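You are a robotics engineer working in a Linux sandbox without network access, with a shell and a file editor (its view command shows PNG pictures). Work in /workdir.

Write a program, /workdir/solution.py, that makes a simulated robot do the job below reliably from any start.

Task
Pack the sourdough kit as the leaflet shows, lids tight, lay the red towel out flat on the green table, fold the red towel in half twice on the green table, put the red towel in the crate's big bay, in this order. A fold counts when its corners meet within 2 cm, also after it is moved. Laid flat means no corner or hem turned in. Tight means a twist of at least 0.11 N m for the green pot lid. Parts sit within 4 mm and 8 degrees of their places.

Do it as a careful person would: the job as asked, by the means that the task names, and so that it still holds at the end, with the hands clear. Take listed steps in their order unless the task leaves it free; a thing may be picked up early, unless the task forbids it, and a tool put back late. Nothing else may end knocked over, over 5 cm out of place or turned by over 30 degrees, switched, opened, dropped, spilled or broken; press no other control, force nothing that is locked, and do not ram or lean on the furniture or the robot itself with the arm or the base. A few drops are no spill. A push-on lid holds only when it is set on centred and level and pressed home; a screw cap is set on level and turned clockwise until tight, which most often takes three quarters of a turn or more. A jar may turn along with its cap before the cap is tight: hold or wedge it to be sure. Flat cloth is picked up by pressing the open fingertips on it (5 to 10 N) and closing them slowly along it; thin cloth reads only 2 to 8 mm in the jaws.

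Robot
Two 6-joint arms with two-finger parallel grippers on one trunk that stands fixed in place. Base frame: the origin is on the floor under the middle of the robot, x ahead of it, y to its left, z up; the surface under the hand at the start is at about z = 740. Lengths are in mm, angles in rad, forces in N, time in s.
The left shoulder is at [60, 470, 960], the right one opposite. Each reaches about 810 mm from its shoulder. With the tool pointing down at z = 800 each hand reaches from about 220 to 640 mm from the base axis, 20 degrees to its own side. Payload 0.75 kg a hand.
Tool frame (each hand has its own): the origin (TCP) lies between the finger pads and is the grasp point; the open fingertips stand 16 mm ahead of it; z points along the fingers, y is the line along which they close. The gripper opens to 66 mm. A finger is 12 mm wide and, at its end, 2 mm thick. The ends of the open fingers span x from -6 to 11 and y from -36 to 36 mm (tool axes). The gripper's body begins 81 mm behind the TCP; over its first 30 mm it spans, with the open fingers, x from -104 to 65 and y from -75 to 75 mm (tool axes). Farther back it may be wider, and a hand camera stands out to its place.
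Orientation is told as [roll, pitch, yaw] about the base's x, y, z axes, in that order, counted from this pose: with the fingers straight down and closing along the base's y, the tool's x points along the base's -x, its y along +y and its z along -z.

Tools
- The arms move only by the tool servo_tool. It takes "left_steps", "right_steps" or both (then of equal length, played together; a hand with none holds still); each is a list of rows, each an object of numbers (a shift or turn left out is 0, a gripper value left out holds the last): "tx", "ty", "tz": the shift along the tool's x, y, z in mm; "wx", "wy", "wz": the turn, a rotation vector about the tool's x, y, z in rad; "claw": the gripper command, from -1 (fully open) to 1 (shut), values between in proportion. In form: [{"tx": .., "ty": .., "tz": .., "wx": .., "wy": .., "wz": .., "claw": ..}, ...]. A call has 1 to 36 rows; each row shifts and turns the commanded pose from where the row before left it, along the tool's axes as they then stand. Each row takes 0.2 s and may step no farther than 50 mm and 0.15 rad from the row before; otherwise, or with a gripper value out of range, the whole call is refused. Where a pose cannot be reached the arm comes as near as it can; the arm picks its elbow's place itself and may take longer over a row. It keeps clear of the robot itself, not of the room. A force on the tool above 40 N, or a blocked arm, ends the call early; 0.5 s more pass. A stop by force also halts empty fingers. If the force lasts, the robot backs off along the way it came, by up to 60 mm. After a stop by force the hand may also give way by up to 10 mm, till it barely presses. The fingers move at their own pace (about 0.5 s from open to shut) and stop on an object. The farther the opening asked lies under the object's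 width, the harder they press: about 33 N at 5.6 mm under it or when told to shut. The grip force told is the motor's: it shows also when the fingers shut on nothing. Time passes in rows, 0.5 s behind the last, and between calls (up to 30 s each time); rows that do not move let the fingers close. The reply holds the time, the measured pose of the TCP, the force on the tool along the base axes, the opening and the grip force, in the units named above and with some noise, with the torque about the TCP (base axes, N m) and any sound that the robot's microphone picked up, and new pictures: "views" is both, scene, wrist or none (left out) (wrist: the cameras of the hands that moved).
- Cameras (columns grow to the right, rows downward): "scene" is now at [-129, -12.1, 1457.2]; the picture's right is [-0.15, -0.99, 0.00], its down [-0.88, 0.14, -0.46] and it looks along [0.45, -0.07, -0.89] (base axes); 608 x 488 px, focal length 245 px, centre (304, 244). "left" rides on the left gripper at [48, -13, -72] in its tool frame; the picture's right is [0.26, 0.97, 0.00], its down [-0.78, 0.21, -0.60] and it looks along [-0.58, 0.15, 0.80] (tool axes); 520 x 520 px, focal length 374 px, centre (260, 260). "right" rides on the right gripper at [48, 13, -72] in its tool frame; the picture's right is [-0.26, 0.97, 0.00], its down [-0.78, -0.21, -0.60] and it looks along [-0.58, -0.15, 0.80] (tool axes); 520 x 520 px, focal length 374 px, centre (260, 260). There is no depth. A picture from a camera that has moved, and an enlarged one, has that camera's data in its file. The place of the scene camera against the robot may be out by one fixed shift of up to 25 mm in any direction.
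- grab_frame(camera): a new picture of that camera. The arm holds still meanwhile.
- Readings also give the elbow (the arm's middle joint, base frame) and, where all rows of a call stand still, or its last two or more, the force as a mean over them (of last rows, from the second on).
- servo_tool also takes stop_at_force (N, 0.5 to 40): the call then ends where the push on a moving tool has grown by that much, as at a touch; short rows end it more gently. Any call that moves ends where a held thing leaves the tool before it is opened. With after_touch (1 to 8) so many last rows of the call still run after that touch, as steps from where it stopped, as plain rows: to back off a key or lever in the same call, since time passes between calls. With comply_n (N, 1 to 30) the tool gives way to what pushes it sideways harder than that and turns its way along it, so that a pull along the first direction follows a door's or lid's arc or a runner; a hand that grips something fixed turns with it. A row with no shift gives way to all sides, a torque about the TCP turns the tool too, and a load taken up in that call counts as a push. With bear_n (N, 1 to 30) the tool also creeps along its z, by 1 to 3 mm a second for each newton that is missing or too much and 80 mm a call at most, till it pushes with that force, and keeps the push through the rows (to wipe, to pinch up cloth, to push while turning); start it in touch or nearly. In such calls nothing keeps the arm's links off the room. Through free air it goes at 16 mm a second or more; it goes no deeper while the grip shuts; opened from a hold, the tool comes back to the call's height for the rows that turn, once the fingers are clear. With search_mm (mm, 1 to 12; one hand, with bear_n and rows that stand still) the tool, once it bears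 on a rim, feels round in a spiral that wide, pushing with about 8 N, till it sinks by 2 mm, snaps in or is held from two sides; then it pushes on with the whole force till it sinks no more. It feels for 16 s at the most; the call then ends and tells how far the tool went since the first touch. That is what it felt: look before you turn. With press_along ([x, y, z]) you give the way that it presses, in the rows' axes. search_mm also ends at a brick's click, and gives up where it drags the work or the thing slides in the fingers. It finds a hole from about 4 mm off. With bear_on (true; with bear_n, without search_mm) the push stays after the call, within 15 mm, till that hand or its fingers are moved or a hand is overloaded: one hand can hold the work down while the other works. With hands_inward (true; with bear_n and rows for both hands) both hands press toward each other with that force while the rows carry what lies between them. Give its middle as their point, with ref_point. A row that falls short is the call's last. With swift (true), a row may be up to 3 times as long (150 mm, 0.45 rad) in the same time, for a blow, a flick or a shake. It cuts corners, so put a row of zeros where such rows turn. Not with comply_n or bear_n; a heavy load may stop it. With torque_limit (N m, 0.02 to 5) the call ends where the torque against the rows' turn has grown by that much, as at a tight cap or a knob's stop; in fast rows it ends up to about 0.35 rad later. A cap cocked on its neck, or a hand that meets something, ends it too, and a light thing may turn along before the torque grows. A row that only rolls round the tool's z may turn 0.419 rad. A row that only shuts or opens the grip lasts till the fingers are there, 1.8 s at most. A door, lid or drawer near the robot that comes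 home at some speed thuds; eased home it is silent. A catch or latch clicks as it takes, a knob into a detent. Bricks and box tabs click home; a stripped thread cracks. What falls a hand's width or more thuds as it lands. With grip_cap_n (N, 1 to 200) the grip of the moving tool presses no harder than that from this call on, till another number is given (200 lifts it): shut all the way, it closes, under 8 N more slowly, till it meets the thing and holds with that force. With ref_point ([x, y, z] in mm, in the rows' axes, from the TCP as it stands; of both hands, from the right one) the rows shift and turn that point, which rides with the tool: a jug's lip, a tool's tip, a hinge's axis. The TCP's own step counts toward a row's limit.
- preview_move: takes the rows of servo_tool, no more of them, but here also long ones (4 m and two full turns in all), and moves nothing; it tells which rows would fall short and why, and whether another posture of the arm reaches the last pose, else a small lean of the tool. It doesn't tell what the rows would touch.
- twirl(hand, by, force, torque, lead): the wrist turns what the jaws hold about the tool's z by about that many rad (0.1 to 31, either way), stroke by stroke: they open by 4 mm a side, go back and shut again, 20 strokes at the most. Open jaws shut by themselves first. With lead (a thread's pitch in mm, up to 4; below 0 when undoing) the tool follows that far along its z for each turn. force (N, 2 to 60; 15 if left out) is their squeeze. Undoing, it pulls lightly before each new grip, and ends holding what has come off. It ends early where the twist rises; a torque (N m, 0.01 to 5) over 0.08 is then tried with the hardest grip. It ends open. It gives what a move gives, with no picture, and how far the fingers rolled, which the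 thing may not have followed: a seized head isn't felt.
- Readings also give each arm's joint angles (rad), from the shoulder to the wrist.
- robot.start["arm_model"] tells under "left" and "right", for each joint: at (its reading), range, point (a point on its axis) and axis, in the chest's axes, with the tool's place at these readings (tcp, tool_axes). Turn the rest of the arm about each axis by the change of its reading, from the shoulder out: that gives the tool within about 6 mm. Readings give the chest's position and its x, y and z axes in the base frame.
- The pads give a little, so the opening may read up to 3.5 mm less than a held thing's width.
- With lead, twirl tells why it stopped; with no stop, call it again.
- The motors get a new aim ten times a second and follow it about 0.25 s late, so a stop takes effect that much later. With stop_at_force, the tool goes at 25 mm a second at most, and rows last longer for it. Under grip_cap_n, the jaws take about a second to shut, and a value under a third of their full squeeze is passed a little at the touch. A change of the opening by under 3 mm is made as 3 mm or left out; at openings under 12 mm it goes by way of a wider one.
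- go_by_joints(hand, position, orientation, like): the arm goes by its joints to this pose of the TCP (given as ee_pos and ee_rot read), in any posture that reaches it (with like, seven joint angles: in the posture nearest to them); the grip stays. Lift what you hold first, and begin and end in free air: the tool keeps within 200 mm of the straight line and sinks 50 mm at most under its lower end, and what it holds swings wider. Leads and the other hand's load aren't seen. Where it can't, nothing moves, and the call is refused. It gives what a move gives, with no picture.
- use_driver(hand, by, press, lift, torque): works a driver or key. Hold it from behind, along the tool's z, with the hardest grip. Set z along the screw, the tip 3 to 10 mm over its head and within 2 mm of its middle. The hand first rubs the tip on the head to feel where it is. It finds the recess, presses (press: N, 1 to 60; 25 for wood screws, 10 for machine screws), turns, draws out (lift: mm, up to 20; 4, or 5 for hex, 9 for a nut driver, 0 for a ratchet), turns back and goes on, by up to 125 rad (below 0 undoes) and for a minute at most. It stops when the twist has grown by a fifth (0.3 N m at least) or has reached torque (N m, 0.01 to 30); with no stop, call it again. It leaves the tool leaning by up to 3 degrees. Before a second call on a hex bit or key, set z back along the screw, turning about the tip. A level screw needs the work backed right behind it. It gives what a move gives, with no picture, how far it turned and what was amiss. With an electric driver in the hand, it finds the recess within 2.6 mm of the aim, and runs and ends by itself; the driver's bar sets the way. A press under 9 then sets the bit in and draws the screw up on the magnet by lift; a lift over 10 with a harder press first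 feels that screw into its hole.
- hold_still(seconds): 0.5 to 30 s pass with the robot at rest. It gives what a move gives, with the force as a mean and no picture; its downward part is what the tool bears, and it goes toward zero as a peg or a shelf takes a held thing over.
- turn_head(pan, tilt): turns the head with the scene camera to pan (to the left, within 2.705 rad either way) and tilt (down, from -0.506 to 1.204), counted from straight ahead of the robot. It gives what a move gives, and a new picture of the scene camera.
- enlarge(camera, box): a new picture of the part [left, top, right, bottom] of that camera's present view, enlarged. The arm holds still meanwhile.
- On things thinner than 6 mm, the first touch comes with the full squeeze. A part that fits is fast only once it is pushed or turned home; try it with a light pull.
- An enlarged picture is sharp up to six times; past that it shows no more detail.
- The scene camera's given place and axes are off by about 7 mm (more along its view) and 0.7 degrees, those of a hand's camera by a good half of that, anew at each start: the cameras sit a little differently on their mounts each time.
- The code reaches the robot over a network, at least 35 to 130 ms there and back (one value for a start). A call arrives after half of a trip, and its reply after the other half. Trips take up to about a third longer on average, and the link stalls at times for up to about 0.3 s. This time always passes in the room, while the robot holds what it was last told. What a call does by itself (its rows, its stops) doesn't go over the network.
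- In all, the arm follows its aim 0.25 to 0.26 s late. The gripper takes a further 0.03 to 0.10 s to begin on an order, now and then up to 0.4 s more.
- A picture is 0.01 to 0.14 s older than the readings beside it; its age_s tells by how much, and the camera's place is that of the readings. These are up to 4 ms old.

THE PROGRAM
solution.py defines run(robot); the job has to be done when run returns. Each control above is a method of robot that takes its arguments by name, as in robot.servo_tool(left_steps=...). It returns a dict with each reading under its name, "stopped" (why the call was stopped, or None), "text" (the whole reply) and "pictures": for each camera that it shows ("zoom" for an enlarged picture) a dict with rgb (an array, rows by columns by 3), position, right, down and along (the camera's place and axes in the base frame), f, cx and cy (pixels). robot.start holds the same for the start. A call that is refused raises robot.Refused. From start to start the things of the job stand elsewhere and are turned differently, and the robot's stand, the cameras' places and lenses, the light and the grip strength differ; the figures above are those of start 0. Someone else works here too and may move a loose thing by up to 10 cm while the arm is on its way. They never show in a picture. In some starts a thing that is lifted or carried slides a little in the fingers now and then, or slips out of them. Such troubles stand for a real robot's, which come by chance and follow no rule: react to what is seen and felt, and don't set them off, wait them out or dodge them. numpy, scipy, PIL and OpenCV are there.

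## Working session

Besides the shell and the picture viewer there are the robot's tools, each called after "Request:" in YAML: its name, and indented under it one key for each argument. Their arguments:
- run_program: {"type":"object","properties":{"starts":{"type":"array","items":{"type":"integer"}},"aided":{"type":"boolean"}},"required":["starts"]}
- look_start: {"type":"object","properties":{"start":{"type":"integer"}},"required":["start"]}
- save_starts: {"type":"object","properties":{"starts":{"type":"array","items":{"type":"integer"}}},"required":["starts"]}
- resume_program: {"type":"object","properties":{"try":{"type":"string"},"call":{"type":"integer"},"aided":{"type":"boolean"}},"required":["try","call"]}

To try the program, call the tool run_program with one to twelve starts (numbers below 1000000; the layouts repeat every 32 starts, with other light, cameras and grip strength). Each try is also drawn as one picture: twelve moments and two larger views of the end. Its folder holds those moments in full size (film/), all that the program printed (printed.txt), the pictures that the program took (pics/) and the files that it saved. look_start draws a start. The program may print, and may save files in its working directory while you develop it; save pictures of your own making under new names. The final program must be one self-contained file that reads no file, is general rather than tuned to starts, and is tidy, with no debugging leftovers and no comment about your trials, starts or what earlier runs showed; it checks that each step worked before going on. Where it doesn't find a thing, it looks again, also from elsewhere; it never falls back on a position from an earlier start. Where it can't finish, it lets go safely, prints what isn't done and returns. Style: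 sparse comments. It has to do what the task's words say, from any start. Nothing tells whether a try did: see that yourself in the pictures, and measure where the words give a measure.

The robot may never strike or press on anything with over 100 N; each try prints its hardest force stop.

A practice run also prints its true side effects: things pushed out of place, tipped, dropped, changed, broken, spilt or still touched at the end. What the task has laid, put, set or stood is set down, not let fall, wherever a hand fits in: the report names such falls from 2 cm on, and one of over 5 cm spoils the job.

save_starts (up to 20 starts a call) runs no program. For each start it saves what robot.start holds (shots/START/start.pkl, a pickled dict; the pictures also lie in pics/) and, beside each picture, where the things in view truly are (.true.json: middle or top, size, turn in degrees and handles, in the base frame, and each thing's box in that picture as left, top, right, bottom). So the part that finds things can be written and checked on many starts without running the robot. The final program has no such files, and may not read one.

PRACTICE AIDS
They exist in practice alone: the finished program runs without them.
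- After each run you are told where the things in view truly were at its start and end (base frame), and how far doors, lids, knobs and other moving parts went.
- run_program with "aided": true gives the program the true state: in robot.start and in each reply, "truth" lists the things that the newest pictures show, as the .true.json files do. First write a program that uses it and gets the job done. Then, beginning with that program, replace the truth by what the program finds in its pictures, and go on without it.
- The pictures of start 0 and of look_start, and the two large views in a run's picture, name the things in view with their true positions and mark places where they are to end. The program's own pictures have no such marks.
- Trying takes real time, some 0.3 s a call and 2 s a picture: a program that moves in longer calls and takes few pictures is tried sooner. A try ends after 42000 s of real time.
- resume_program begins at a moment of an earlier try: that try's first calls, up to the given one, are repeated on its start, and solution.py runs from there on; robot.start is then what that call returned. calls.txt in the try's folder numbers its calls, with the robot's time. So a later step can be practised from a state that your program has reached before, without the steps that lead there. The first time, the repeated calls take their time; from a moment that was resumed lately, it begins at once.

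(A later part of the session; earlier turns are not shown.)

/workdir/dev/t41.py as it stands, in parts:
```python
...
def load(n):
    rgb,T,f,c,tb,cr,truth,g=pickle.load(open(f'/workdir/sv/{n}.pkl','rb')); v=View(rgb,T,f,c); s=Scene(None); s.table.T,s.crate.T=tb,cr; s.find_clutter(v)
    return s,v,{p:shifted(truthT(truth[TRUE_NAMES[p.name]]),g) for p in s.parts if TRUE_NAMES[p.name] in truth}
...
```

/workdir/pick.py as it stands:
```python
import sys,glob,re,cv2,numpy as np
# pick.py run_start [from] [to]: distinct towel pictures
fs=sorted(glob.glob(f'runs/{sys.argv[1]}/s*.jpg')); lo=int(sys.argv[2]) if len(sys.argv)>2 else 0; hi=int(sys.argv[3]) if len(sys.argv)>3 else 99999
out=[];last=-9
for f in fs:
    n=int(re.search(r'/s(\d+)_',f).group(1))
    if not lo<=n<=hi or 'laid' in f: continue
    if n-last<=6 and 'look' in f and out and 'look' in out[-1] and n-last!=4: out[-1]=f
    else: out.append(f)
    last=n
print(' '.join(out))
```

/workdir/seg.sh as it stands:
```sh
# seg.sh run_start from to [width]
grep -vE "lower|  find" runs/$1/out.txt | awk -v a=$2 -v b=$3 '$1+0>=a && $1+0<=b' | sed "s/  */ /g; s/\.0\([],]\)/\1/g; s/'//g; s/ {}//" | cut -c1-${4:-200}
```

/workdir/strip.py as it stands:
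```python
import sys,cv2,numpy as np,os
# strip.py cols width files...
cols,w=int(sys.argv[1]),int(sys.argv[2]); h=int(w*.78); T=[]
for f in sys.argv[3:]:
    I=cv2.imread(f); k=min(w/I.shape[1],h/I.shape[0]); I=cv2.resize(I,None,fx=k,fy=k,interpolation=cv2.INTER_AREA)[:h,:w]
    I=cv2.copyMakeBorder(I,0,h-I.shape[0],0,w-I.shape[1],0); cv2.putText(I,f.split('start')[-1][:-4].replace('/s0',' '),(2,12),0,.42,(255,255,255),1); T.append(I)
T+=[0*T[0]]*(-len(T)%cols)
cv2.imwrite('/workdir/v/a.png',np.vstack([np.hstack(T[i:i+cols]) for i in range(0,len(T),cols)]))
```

View /workdir/v/a.png

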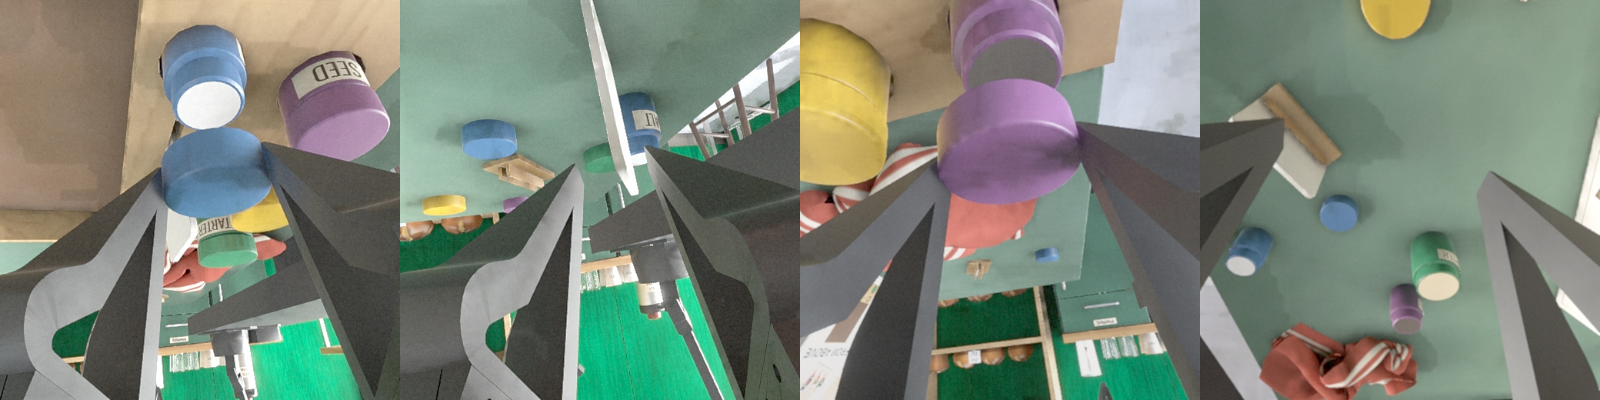

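```bash
cd /workdir; for a in "027_start10 38 46" "027_start10 105 113" "028_start10 540 548" "028_start10 588 596" "028_start19 349 357" "028_start19 529 537" "028_start19 576 584" "028_start5 980 990" "028_start11 1360 1400"; do echo == $a; bash seg.sh $a 300 | grep -A1 "pinch" | grep -v '^--' | sed 's/array([^)]*)//g' | cut -c1-110; done; python3 - <<'E'
import cv2,numpy as np
T=[]
for f in ['027_start10/s0032_look','028_start19/s0345_look','028_start5/s0975_look','028_start11/s1361_look']:
    I=cv2.imread(f'runs/{f}.jpg'); T.append(cv2.resize(I[100:450,30:630],(480,280)))
cv2.imwrite('v/a.png',np.hstack(T))
E
bash seg.sh 028_start19 343 343; bash seg.sh 028_start5 973 973;  bash seg.sh 027_start10 32 32; bash seg.sh 028_start19 523 523
```

```text
== 027_start10 38 46
41 389s pinch left [508.9 155.4 742. ] lean 17 [ 0.4 -1.7 1.4] 6.2 50.0
41 389s pinch right [382.7 94.3 742. ] lean 29 [2.3 0.8 1.5] 3.0 50.0
43 393s moved True [(left, , 3.8, 14, [11.9, -8.9, 2.6]), (right, , 3, 36, [1, 0.9, -4])]
== 027_start10 105 113
108 472s pinch left [407.3 208.1 742. ] lean 16 [-5.7 -4.9 2.7] 5.8 50.0
108 472s pinch right [372.6 65.3 742. ] lean 30 [-14. 8.4 3.2] 4.5 50.0
110 475s moved True [(left, , 5.2, 16, [-1.9, -1.3, -3]), (right, , 3.5, 29, [-7.8, -9.2, -1.9])]
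== 028_start10 540 548
543 868s pinch left [504.4 135. 742. ] lean 17 [ 0.4 -1.8 1. ] 8.0 50.0
543 868s pinch right [372.2 89.1 742. ] lean 29 [3. 2.6 1.6] 7.0 50.0
545 872s moved True [(left, , 3.8, 14, [10.3, -8.9, 3.1]), (right, , 2.5, 34, [1.3, 1.3, -4.6])]
== 028_start10 588 596
591 936s pinch left [365.4 195.9 742. ] lean 16 [-2.2 -4.9 2.6] 4.0 50.0
591 936s pinch right [328.4 60.9 742. ] lean 30 [-8.2 7.4 2.9] 4.0 50.0
593 940s moved True [(left, , 4, 17, [-0.8, -2.5, -3.1]), (right, , 4, 28, [0, 3.2, -4.5])]
== 028_start19 349 357
352 573s pinch left [509.7 149.6 742. ] lean 16 [-1. -0.3 2. ] 2.2 50.0
352 573s pinch right [379.8 88.2 742. ] lean 29 [2.3 1.9 3.2] 7.4 50.0
354 577s moved True [(left, , 2.2, 15, [-1.5, -0.5, -3.9]), (right, , 3, 34, [2.5, 2.6, -4])]
== 028_start19 529 537
532 868s pinch left [507.4 159.8 742. ] lean 17 [ 0.4 -1.1 1.7] 7.8 50.0
532 868s pinch right [383.5 89.3 742. ] lean 29 [3.5 3.2 3.3] 7.2 50.0
534 872s moved True [(left, , 3, 15, [12.8, -9.2, 3.7]), (right, , 2.4, 34, [6.2, 9.9, -0.7])]
== 028_start19 576 584
579 942s pinch left [388. 184.1 742. ] lean 17 [-1.9 -2.7 3.7] 4.5 66.0
579 942s pinch right [341.4 52.1 742. ] lean 29 [-6.9 9. 3.9] 6.2 66.0
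581 945s moved True [(left, , 4.3, 18, [-7, 2.5, -1.8]), (right, , 6.1, 27, [-0.4, 1, -3.1])]
== 028_start5 980 990
985 1305s pinch left [509.3 153.2 742. ] lean 15 [-0.1 0.8 2.2] 2.3 7.9
985 1305s pinch right [382.1 94.6 742. ] lean 29 [0. 1.6 2.9] 4.0 7.9
987 1308s moved True [(left, , 2.3, 16, [1, -0.4, -1.8]), (right, , 4, 34, [5.8, 13.1, 1])]
== 028_start11 1360 1400
1368 1912s pinch left [509.1 159.3 742. ] lean 15 [ 0.1 -2.7 1.5] 0.0 50.0
1368 1912s pinch right [379.1 96.9 742. ] lean 29 [2.9 0.5 2. ] 8.0 50.0
1371 1924s smoothed [(left, , 50.2), (right, , 50.0)]
1382 1956s pinch left [507.2 155.9 742. ] lean 15 [-0.2 -0.5 1.5] 0.0 50.0
1382 1956s pinch right [376.6 102.9 742. ] lean 29 [4.3 0.7 2.1] 7.0 50.0
1385 1968s smoothed [(left, , 49.5), (right, , 49.8)]
343 553s look area 0.485 flaw 21.8 [391.7 167.9 390.5 183.2] [[453, -88], [605, -16], [446, 340], [280, 263]] [([429, 328], 94), ([291, 267], 102), ([455, -91], 87), ([602, -17], 97)]
343 553s CLOTH [[621, -14, 743], [612, -12, 741], [439, 334, 741], [447, 335, 742]] 0.5 766.0
343 553s fold1 [32 33 34 31 32 31 32 32 29 30 27 32 23 27]
343 553s CHECKPOINT fold1
973 1288s look area 0.489 flaw 4.1 [396. 171.6 395.8 171.8] [[451, -87], [607, -14], [442, 345], [286, 272]] [([446, 343], 85), ([286, 273], 87), ([453, -90], 87), ([605, -16], 82)]
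973 1288s CLOTH [[612, -24, 741], [614, -21, 747], [453, 336, 750], [447, 335, 742]] 0.51 755.0
973 1288s fold1 [33 35 34 32 34 37 36 34 35 34 34 33 34 35]
973 1288s CHECKPOINT fold1
32 370s look area 0.489 flaw 6.4 [397.5 173.2 391. 171.3] [[453, -87], [609, -12], [443, 341], [286, 273]] [([440, 338], 90), ([286, 272], 87), ([456, -90], 85), ([602, -16], 100)]
32 370s CLOTH [[601, -13, 741], [602, -7, 744], [439, 345, 742], [433, 347, 741]] 0.51 756.0
32 370s fold1 [40 37 36 34 33 34 34 32 34 32 35 33 34 31]
32 370s CHECKPOINT fold1
523 849s look area 0.484 flaw 12.4 [395.2 166.7 391.7 177.9] [[460, -85], [607, -5], [436, 347], [278, 265]] [([606, -3], 94), ([433, 343], 85), ([277, 264], 92), ([478, -87], 70)]
523 849s CLOTH [[624, 1, 744], [594, -2, 741], [444, 343, 741], [440, 341, 759]] 0.5 772.0
523 849s fold1 [31 31 31 32 35 33 36 37 38 37 37 37 35 36]
523 849s CHECKPOINT fold1
```

```bash
cd /workdir; cat > pick2.py <<'E'
import sys,subprocess,re,pickle
out=[]
for f in subprocess.check_output(['python3','pick.py']+sys.argv[1:]).decode().split():
    if 'look' not in f: continue
    t=pickle.load(open(re.sub(r's(\d+)_look.jpg',r'v\1.pkl',f),'rb'))[4]
    if t and t['top_z']<1100: out.append(f)
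print(' '.join(out))
E
python3 strip.py 12 160 $(python3 pick2.py 028_start31) $(python3 pick2.py 028_start20) $(python3 pick2.py 028_start1) $(python3 pick2.py 028_start25)
```

```text
(no output)
```

View /workdir/v/a.png

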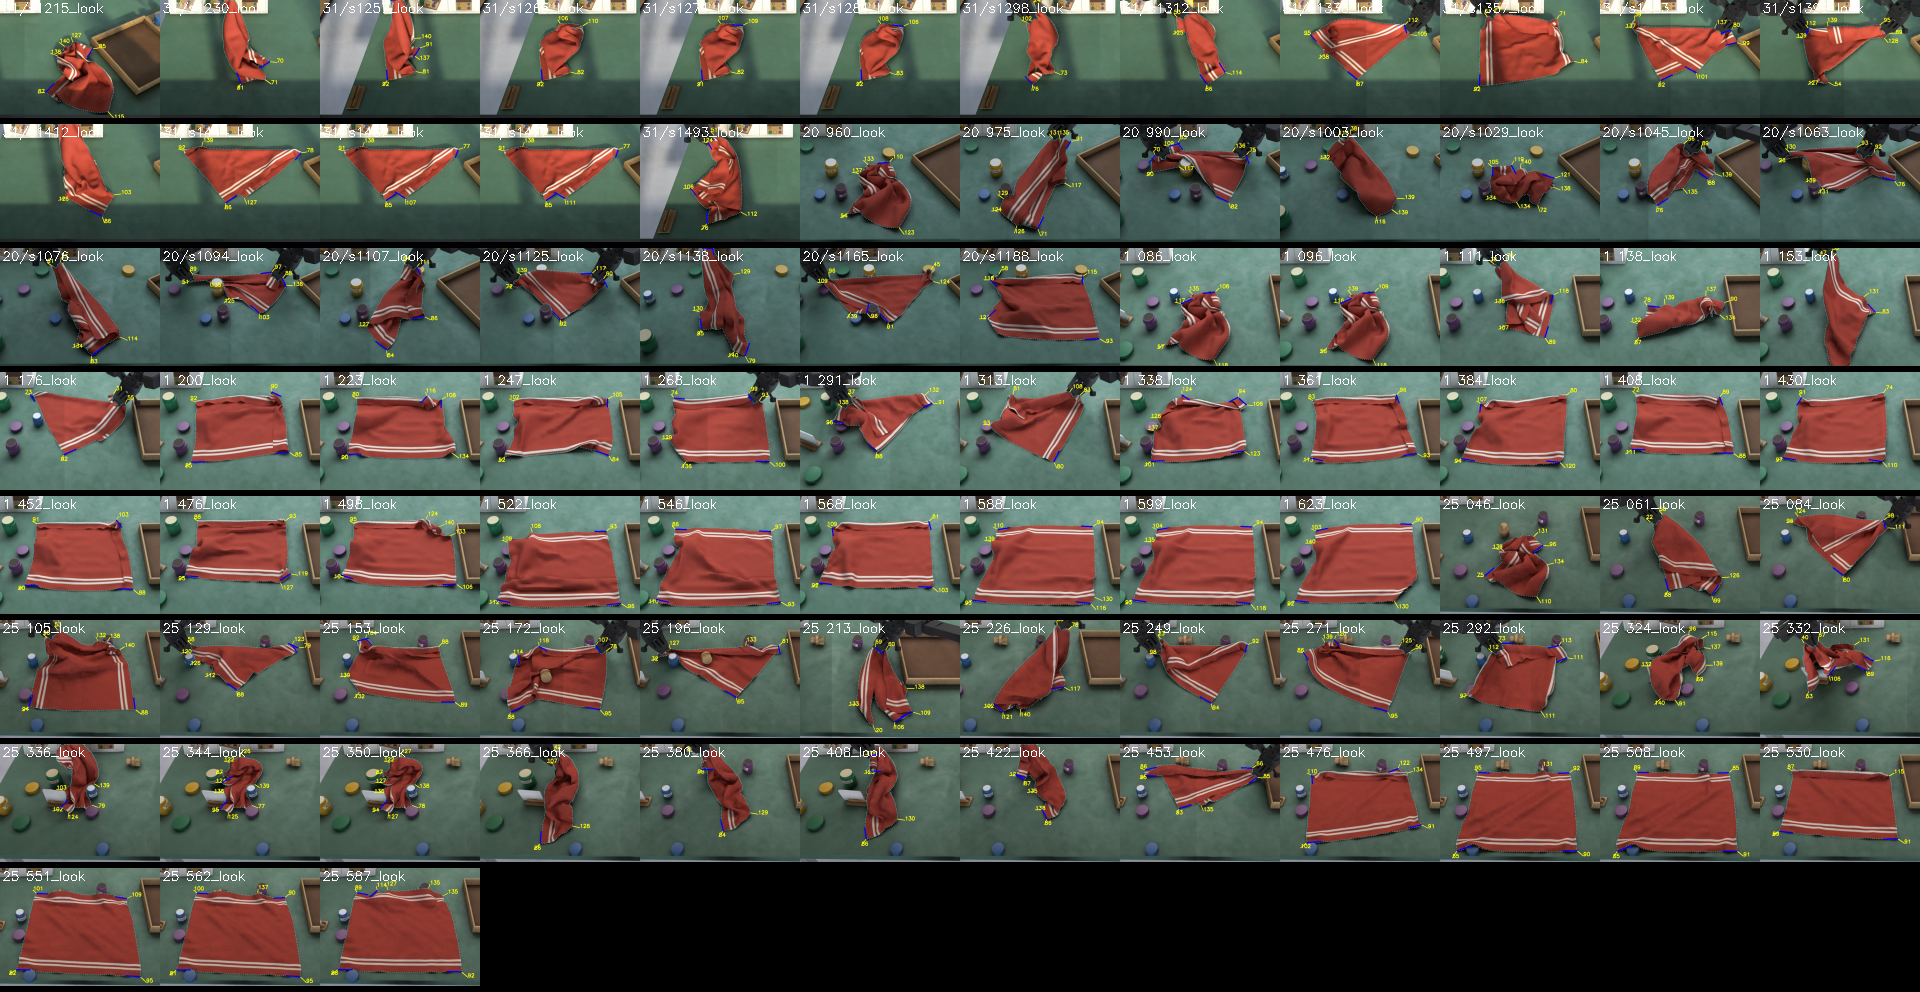

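```bash
cd /workdir; for s in 0 5 11 13 20 31 1 10 19 24 25 14; do echo -n "$s: "; for h in left right; do grep " pinch $h" runs/028_start$s/out.txt | awk '{printf "%s ", $(NF-1)}' | sed 's/\.[0-9]//g; s/ //g'; echo -n " | "; done;  sed -n '/CHECKPOINT aside/,$p' runs/028_start$s/out.txt | grep TROUBLE | awk '{printf "%s:%s ", $1, $6}'; echo; done; bash seg.sh 028_start31 1230 1250 170 | grep -v "look\|CLOTH" | sed 's/array//g'; bash seg.sh 028_start20 1090 1104 170 | grep -v "look\|CLOTH"| sed 's/array//g';  bash seg.sh 028_start0 980 1002 170 | grep -v "look\|CLOTH"| sed 's/array//g'
```

```text
0: 4442323232 | 222212223 | 
5: 18322222222210225223 | 2332222243222323229 | 997:second 
11: 3222242323900 | 4233233342287 | 
13: 23543473343323222 | 435232223333373463 | 
20: 6222 | 46431022 | 1016:is 1021:slipped 
31: 30422202 | 2622223 | 
1: 37222232231033223322228 | 4342954344342222325 | 125:is 130:slipped 637:towel 646:towel 655:towel 664:towel 673:towel 
10: 22223232222822383784 | 822222222220222674 | 
19: 31422222432274 | 3212332227423276 | 203:cannot 364:second 413:cannot 
24: 5410322123432 | 22183228134423 | 246:is 472:cannot 
25: 8222329322322 | 823222172222222 | 
14: 42222222222222220123 | 3332222722220226323112 | 589:slipped 
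1234 1529s ! servo_tool {right hand out of reach, approached as far as the arm can: row 5 (row 5: joint 2 at its end (1 is at the shoulder); short by 3.0 mm and 0.0 rad)}
1234 1529s pinch right [399. 41.8 742. ] lean 0 [-11.4 -10.4 0.7] 26.5 50.0
1236 1533s moved True [(left, ([1. , 0.9, 1.2]), 2.9, 24, [-4.3, 1.9, -5.2]), (right, ([ 0.9, -1.8, 3. ]), 26.8, 15, [3, 5.2, -0.9])]
1237 1537s moved True [(left, ([ 1.1, -0.2, -1.8]), 2.9, 16, [0.2, -0.1, -4.9]), (right, ([ 0.9, -0.5, 1.8]), 26.8, 30, [-0.7, 0, -4.7])]
1238 1538s moved True [(left, ([ 1.2, -1.3, 1.3]), 2.9, 16, [7.3, -6.8, 6.9]), (right, ([ 1.2, -0. , 2.2]), 26.8, 30, [7.3, 9.4, 7.9])]
1239 1538s moved True [(left, ([-0.5, 0.1, 1.3]), 2.9, 14, [-5.5, 3.9, -7.1]), (right, ([ 0.4, -0.3, -0.3]), 26.8, 28, [-1.3, -0.4, -5.4])]
1240 1539s moved True [(left, ([ 1.3, -0.4, -0. ]), 2.9, 11, [-8.7, 6.3, -9.1]), (right, ([ 0.2, -1.5, 8.6]), 26.8, 26, [-7.5, -6.6, -8.1])]
1241 1540s moved True [(left, ([1.7, 0.4, 0.8]), 2.9, 10, [-9.3, 6.7, -9.6]), (right, ([ 0.5, -1.9, 0.9]), 26.8, 24, [-8.4, -7.9, -8.8])]
1242 1541s moved True [(left, ([ 2.4, -1.2, -0. ]), 2.9, 10, [9.5, -7.9, 8.1]), (right, ([1.5, 1. , 3.3]), 26.8, 24, [8.5, 8.4, 7.3])]
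1243 1542s moved True [(left, ([1.1, 1.4, 3.3]), 2.9, 7, [-1.2, 0, -4.3]), (right, ([ 0.8, -0.6, 1.2]), 26.8, 21, [5.1, 6, 3.8])]
1244 1543s moved True [(left, ([1.5, 0.6, 0.8]), 2.9, 6, [-9.1, 5.7, -8.8]), (right, ([ 1.2, -2.3, 4.6]), 26.8, 19, [-8.1, -7.5, -8.4])]
1245 1544s moved True [(left, ([ 2.2, -0.9, -1.1]), 2.9, 6, [9, -7, 8]), (right, ([ 2.4, -1.8, 2.8]), 26.8, 19, [8, 7.8, 7.5])]
1246 1544s moved True [(left, ([-0.4, 1.3, 0.2]), 2.9, 4, [-2.5, 0.1, -5.1]), (right, ([ 0.3, -2.9, 5.8]), 26.8, 18, [-8.2, -6.7, -8.8])]
1247 1545s moved True [(left, ([ 2.7, 0.3, -0.2]), 2.9, 4, [9.9, -6.3, 8.4]), (right, ([ 2.6, -1.6, 2.6]), 26.8, 16, [-8.8, -6.8, -8.4])]
1248 1546s moved True [(left, ([2.6, 0.1, 0.6]), 2.9, 4, [10.1, -5.9, 7.7]), (right, ([ 3.1, -1.4, 2.1]), 26.8, 14, [-8.4, -5.9, -7.7])]
1249 1547s moved True [(left, ([0.2, 1.1, 0.2]), 2.9, 1, [-5.3, 2, -6]), (right, ([ 4.2, -1.4, 2.5]), 26.8, 14, [8.5, 6.7, 8])]
1250 1548s moved True [(left, ([ 2.7, 0.6, -0. ]), 2.9, 1, [10.1, -5.3, 7]), (right, ([ 1. , -3.7, 5.7]), 26.8, 11, [-9.6, -5.5, -8.3])]
1090 1949s length 223.63438154682467 [ 436.5 209.5 1163.1]
1091 1953s moved True [(left, ([ 3.9, -3.8, 7.8]), 2.5, 0, [4.5, -7.2, 2.1]), (right, ([-5. , -1.3, -1. ]), 3.1, 0, [2.4, 5.2, 2.5])]
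1092 1958s moved True [(left, ([-1.6, -1.9, 3.2]), 2.5, 24, [-8.2, 2.8, 2.9]), (right, ([-2.1, 6. , 7.7]), 3.1, 24, [-10.8, -4.6, 3])]
1098 1967s moved True [(right, ([-1.7, -2.4, 2.3]), 2.9, 24, [-0.7, -0.5, -4.3])]
1099 1971s moved True [(right, ([-7.5, -7.2, -3.4]), 3.1, 52, [-6, -7.5, -9.6])]
1101 1971s length 357.21014283649345 [ 382.5 -77.2 1276.6]
1102 1974s moved True [(right, ([3.2, 2.2, 1.8]), 3.1, 19, [-3.5, -10.2, -7.1])]
1103 1979s moved True [(right, ([4.7, 8.4, 2.9]), 3.1, 24, [-11, -7, -0.2])]
984 1263s ! servo_tool {left hand out of reach, approached as far as the arm can: row 10 (row 10: joint 2 at its end (1 is at the shoulder); short by 4.0 mm and 0.0 rad)}
984 1263s pinch left [397.9 -38.4 742. ] lean 4 [-9.7 1.4 0.5] 4.7 50.0
986 1266s moved True [(right, ([-0.2, -0.4, -0.5]), 2.9, 23, [-0.5, 1.3, -4.4]), (left, ([-0.3, 1.9, -3.1]), 4.7, 8, [8.7, -13.4, -2.5])]
987 1270s moved True [(left, ([-2.4, 1.8, -0.3]), 4.7, 18, [-5.8, 4.7, -5.8]), (right, ([ 0.2, -1. , -1. ]), 2.9, 28, [-6.8, -9, -8.8])]
988 1271s moved True [(left, ([-2.7, 1.6, -1.4]), 4.7, 18, [7, -7, 6.8]), (right, ([-0.8, 0.5, -0.2]), 2.9, 26, [-7.4, -8.4, -8.2])]
989 1272s moved True [(left, ([-2.9, 2.1, -0.5]), 4.7, 16, [-6.3, 5.4, -6.3]), (right, ([-1.4, 0.5, 0.4]), 2.9, 26, [7.3, 8.8, 7.7])]
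990 1272s moved True [(left, ([-2.8, 1.8, -0.3]), 4.7, 14, [-8.3, 5.2, -6.6]), (right, ([-1. , -1.8, 1.6]), 2.9, 24, [-1.6, -3.4, -5.3])]
991 1273s moved True [(left, ([-4.1, 1.7, -0.7]), 4.7, 14, [8.4, -6.6, 7.1]), (right, ([-0.8, -0.8, 1.1]), 2.9, 21, [-7, -6.3, -8.4])]
992 1274s moved True [(left, ([-3.3, 2.4, 0. ]), 4.7, 11, [-6.5, 4.3, -4.7]), (right, ([-0.9, -1.4, 0.4]), 2.9, 19, [-8.2, -6.4, -8.6])]
993 1275s moved True [(left, ([-3.6, 2.5, -0.9]), 4.7, 10, [-8, 4.9, -7.6]), (right, ([-0.3, -1. , 0.2]), 2.9, 19, [7.5, 9.3, 6.3])]
994 1276s moved True [(left, ([-4. , 1.6, -0.1]), 4.7, 7, [-8.1, 6, -7]), (right, ([-1. , -2.8, 3.9]), 2.9, 18, [-8.1, -7.4, -8.2])]
995 1276s moved True [(left, ([ 1. , -0.5, -7.3]), 4.7, 7, [9.7, -6.3, 7.3]), (right, ([-1.2, -1.1, 1.5]), 2.9, 16, [-8.6, -6.8, -9.2])]
996 1277s moved True [(left, ([-1.4, 0.7, -7. ]), 4.7, 6, [-2.7, 1.2, -5.1]), (right, ([ 0.5, -1.7, 0.4]), 2.9, 14, [-6.8, -5.8, -7.1])]
997 1278s moved True [(left, ([-2.6, 1.5, -2.8]), 4.7, 4, [-5, 3.3, -5.5]), (right, ([ 1.4, -0.7, -1.1]), 2.9, 14, [9, 8.2, 8.1])]
998 1279s moved True [(left, ([ 1.2, -0.1, -5.8]), 4.7, 4, [8.8, -5.6, 7.2]), (right, ([ 0.1, -2.2, 1.1]), 2.9, 11, [-3.9, -2.5, -5.8])]
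999 1280s moved True [(left, ([-2.4, 1.3, -1.8]), 4.7, 4, [9.5, -6.1, 7.1]), (right, ([-0.1, -1.7, 1.4]), 2.9, 10, [-5.8, -4.3, -5.2])]
1000 1281s moved True [(left, ([-2.6, 2.2, -1.1]), 4.7, 1, [-8, 3.2, -5.7]), (right, ([-0.1, -0.8, 1.3]), 2.9, 7, [-5.8, -4.6, -6.4])]
1001 1282s moved True [(left, ([ 1.4, -1.7, -7.1]), 4.7, 1, [8.8, -5.5, 6.4]), (right, ([ 1.4, -0.5, 0.5]), 2.9, 7, [9.6, 6.6, 8.2])]
1002 1282s moved True [(left, ([-3.6, 0.2, -2.7]), 4.7, 1, [8, -5, 7.1]), (right, ([-1.3, -1. , -0.8]), 2.9, 6, [1.2, 1.3, 0.1])]
1002 1282s span 535.3494317509802 516.5888818170889
```

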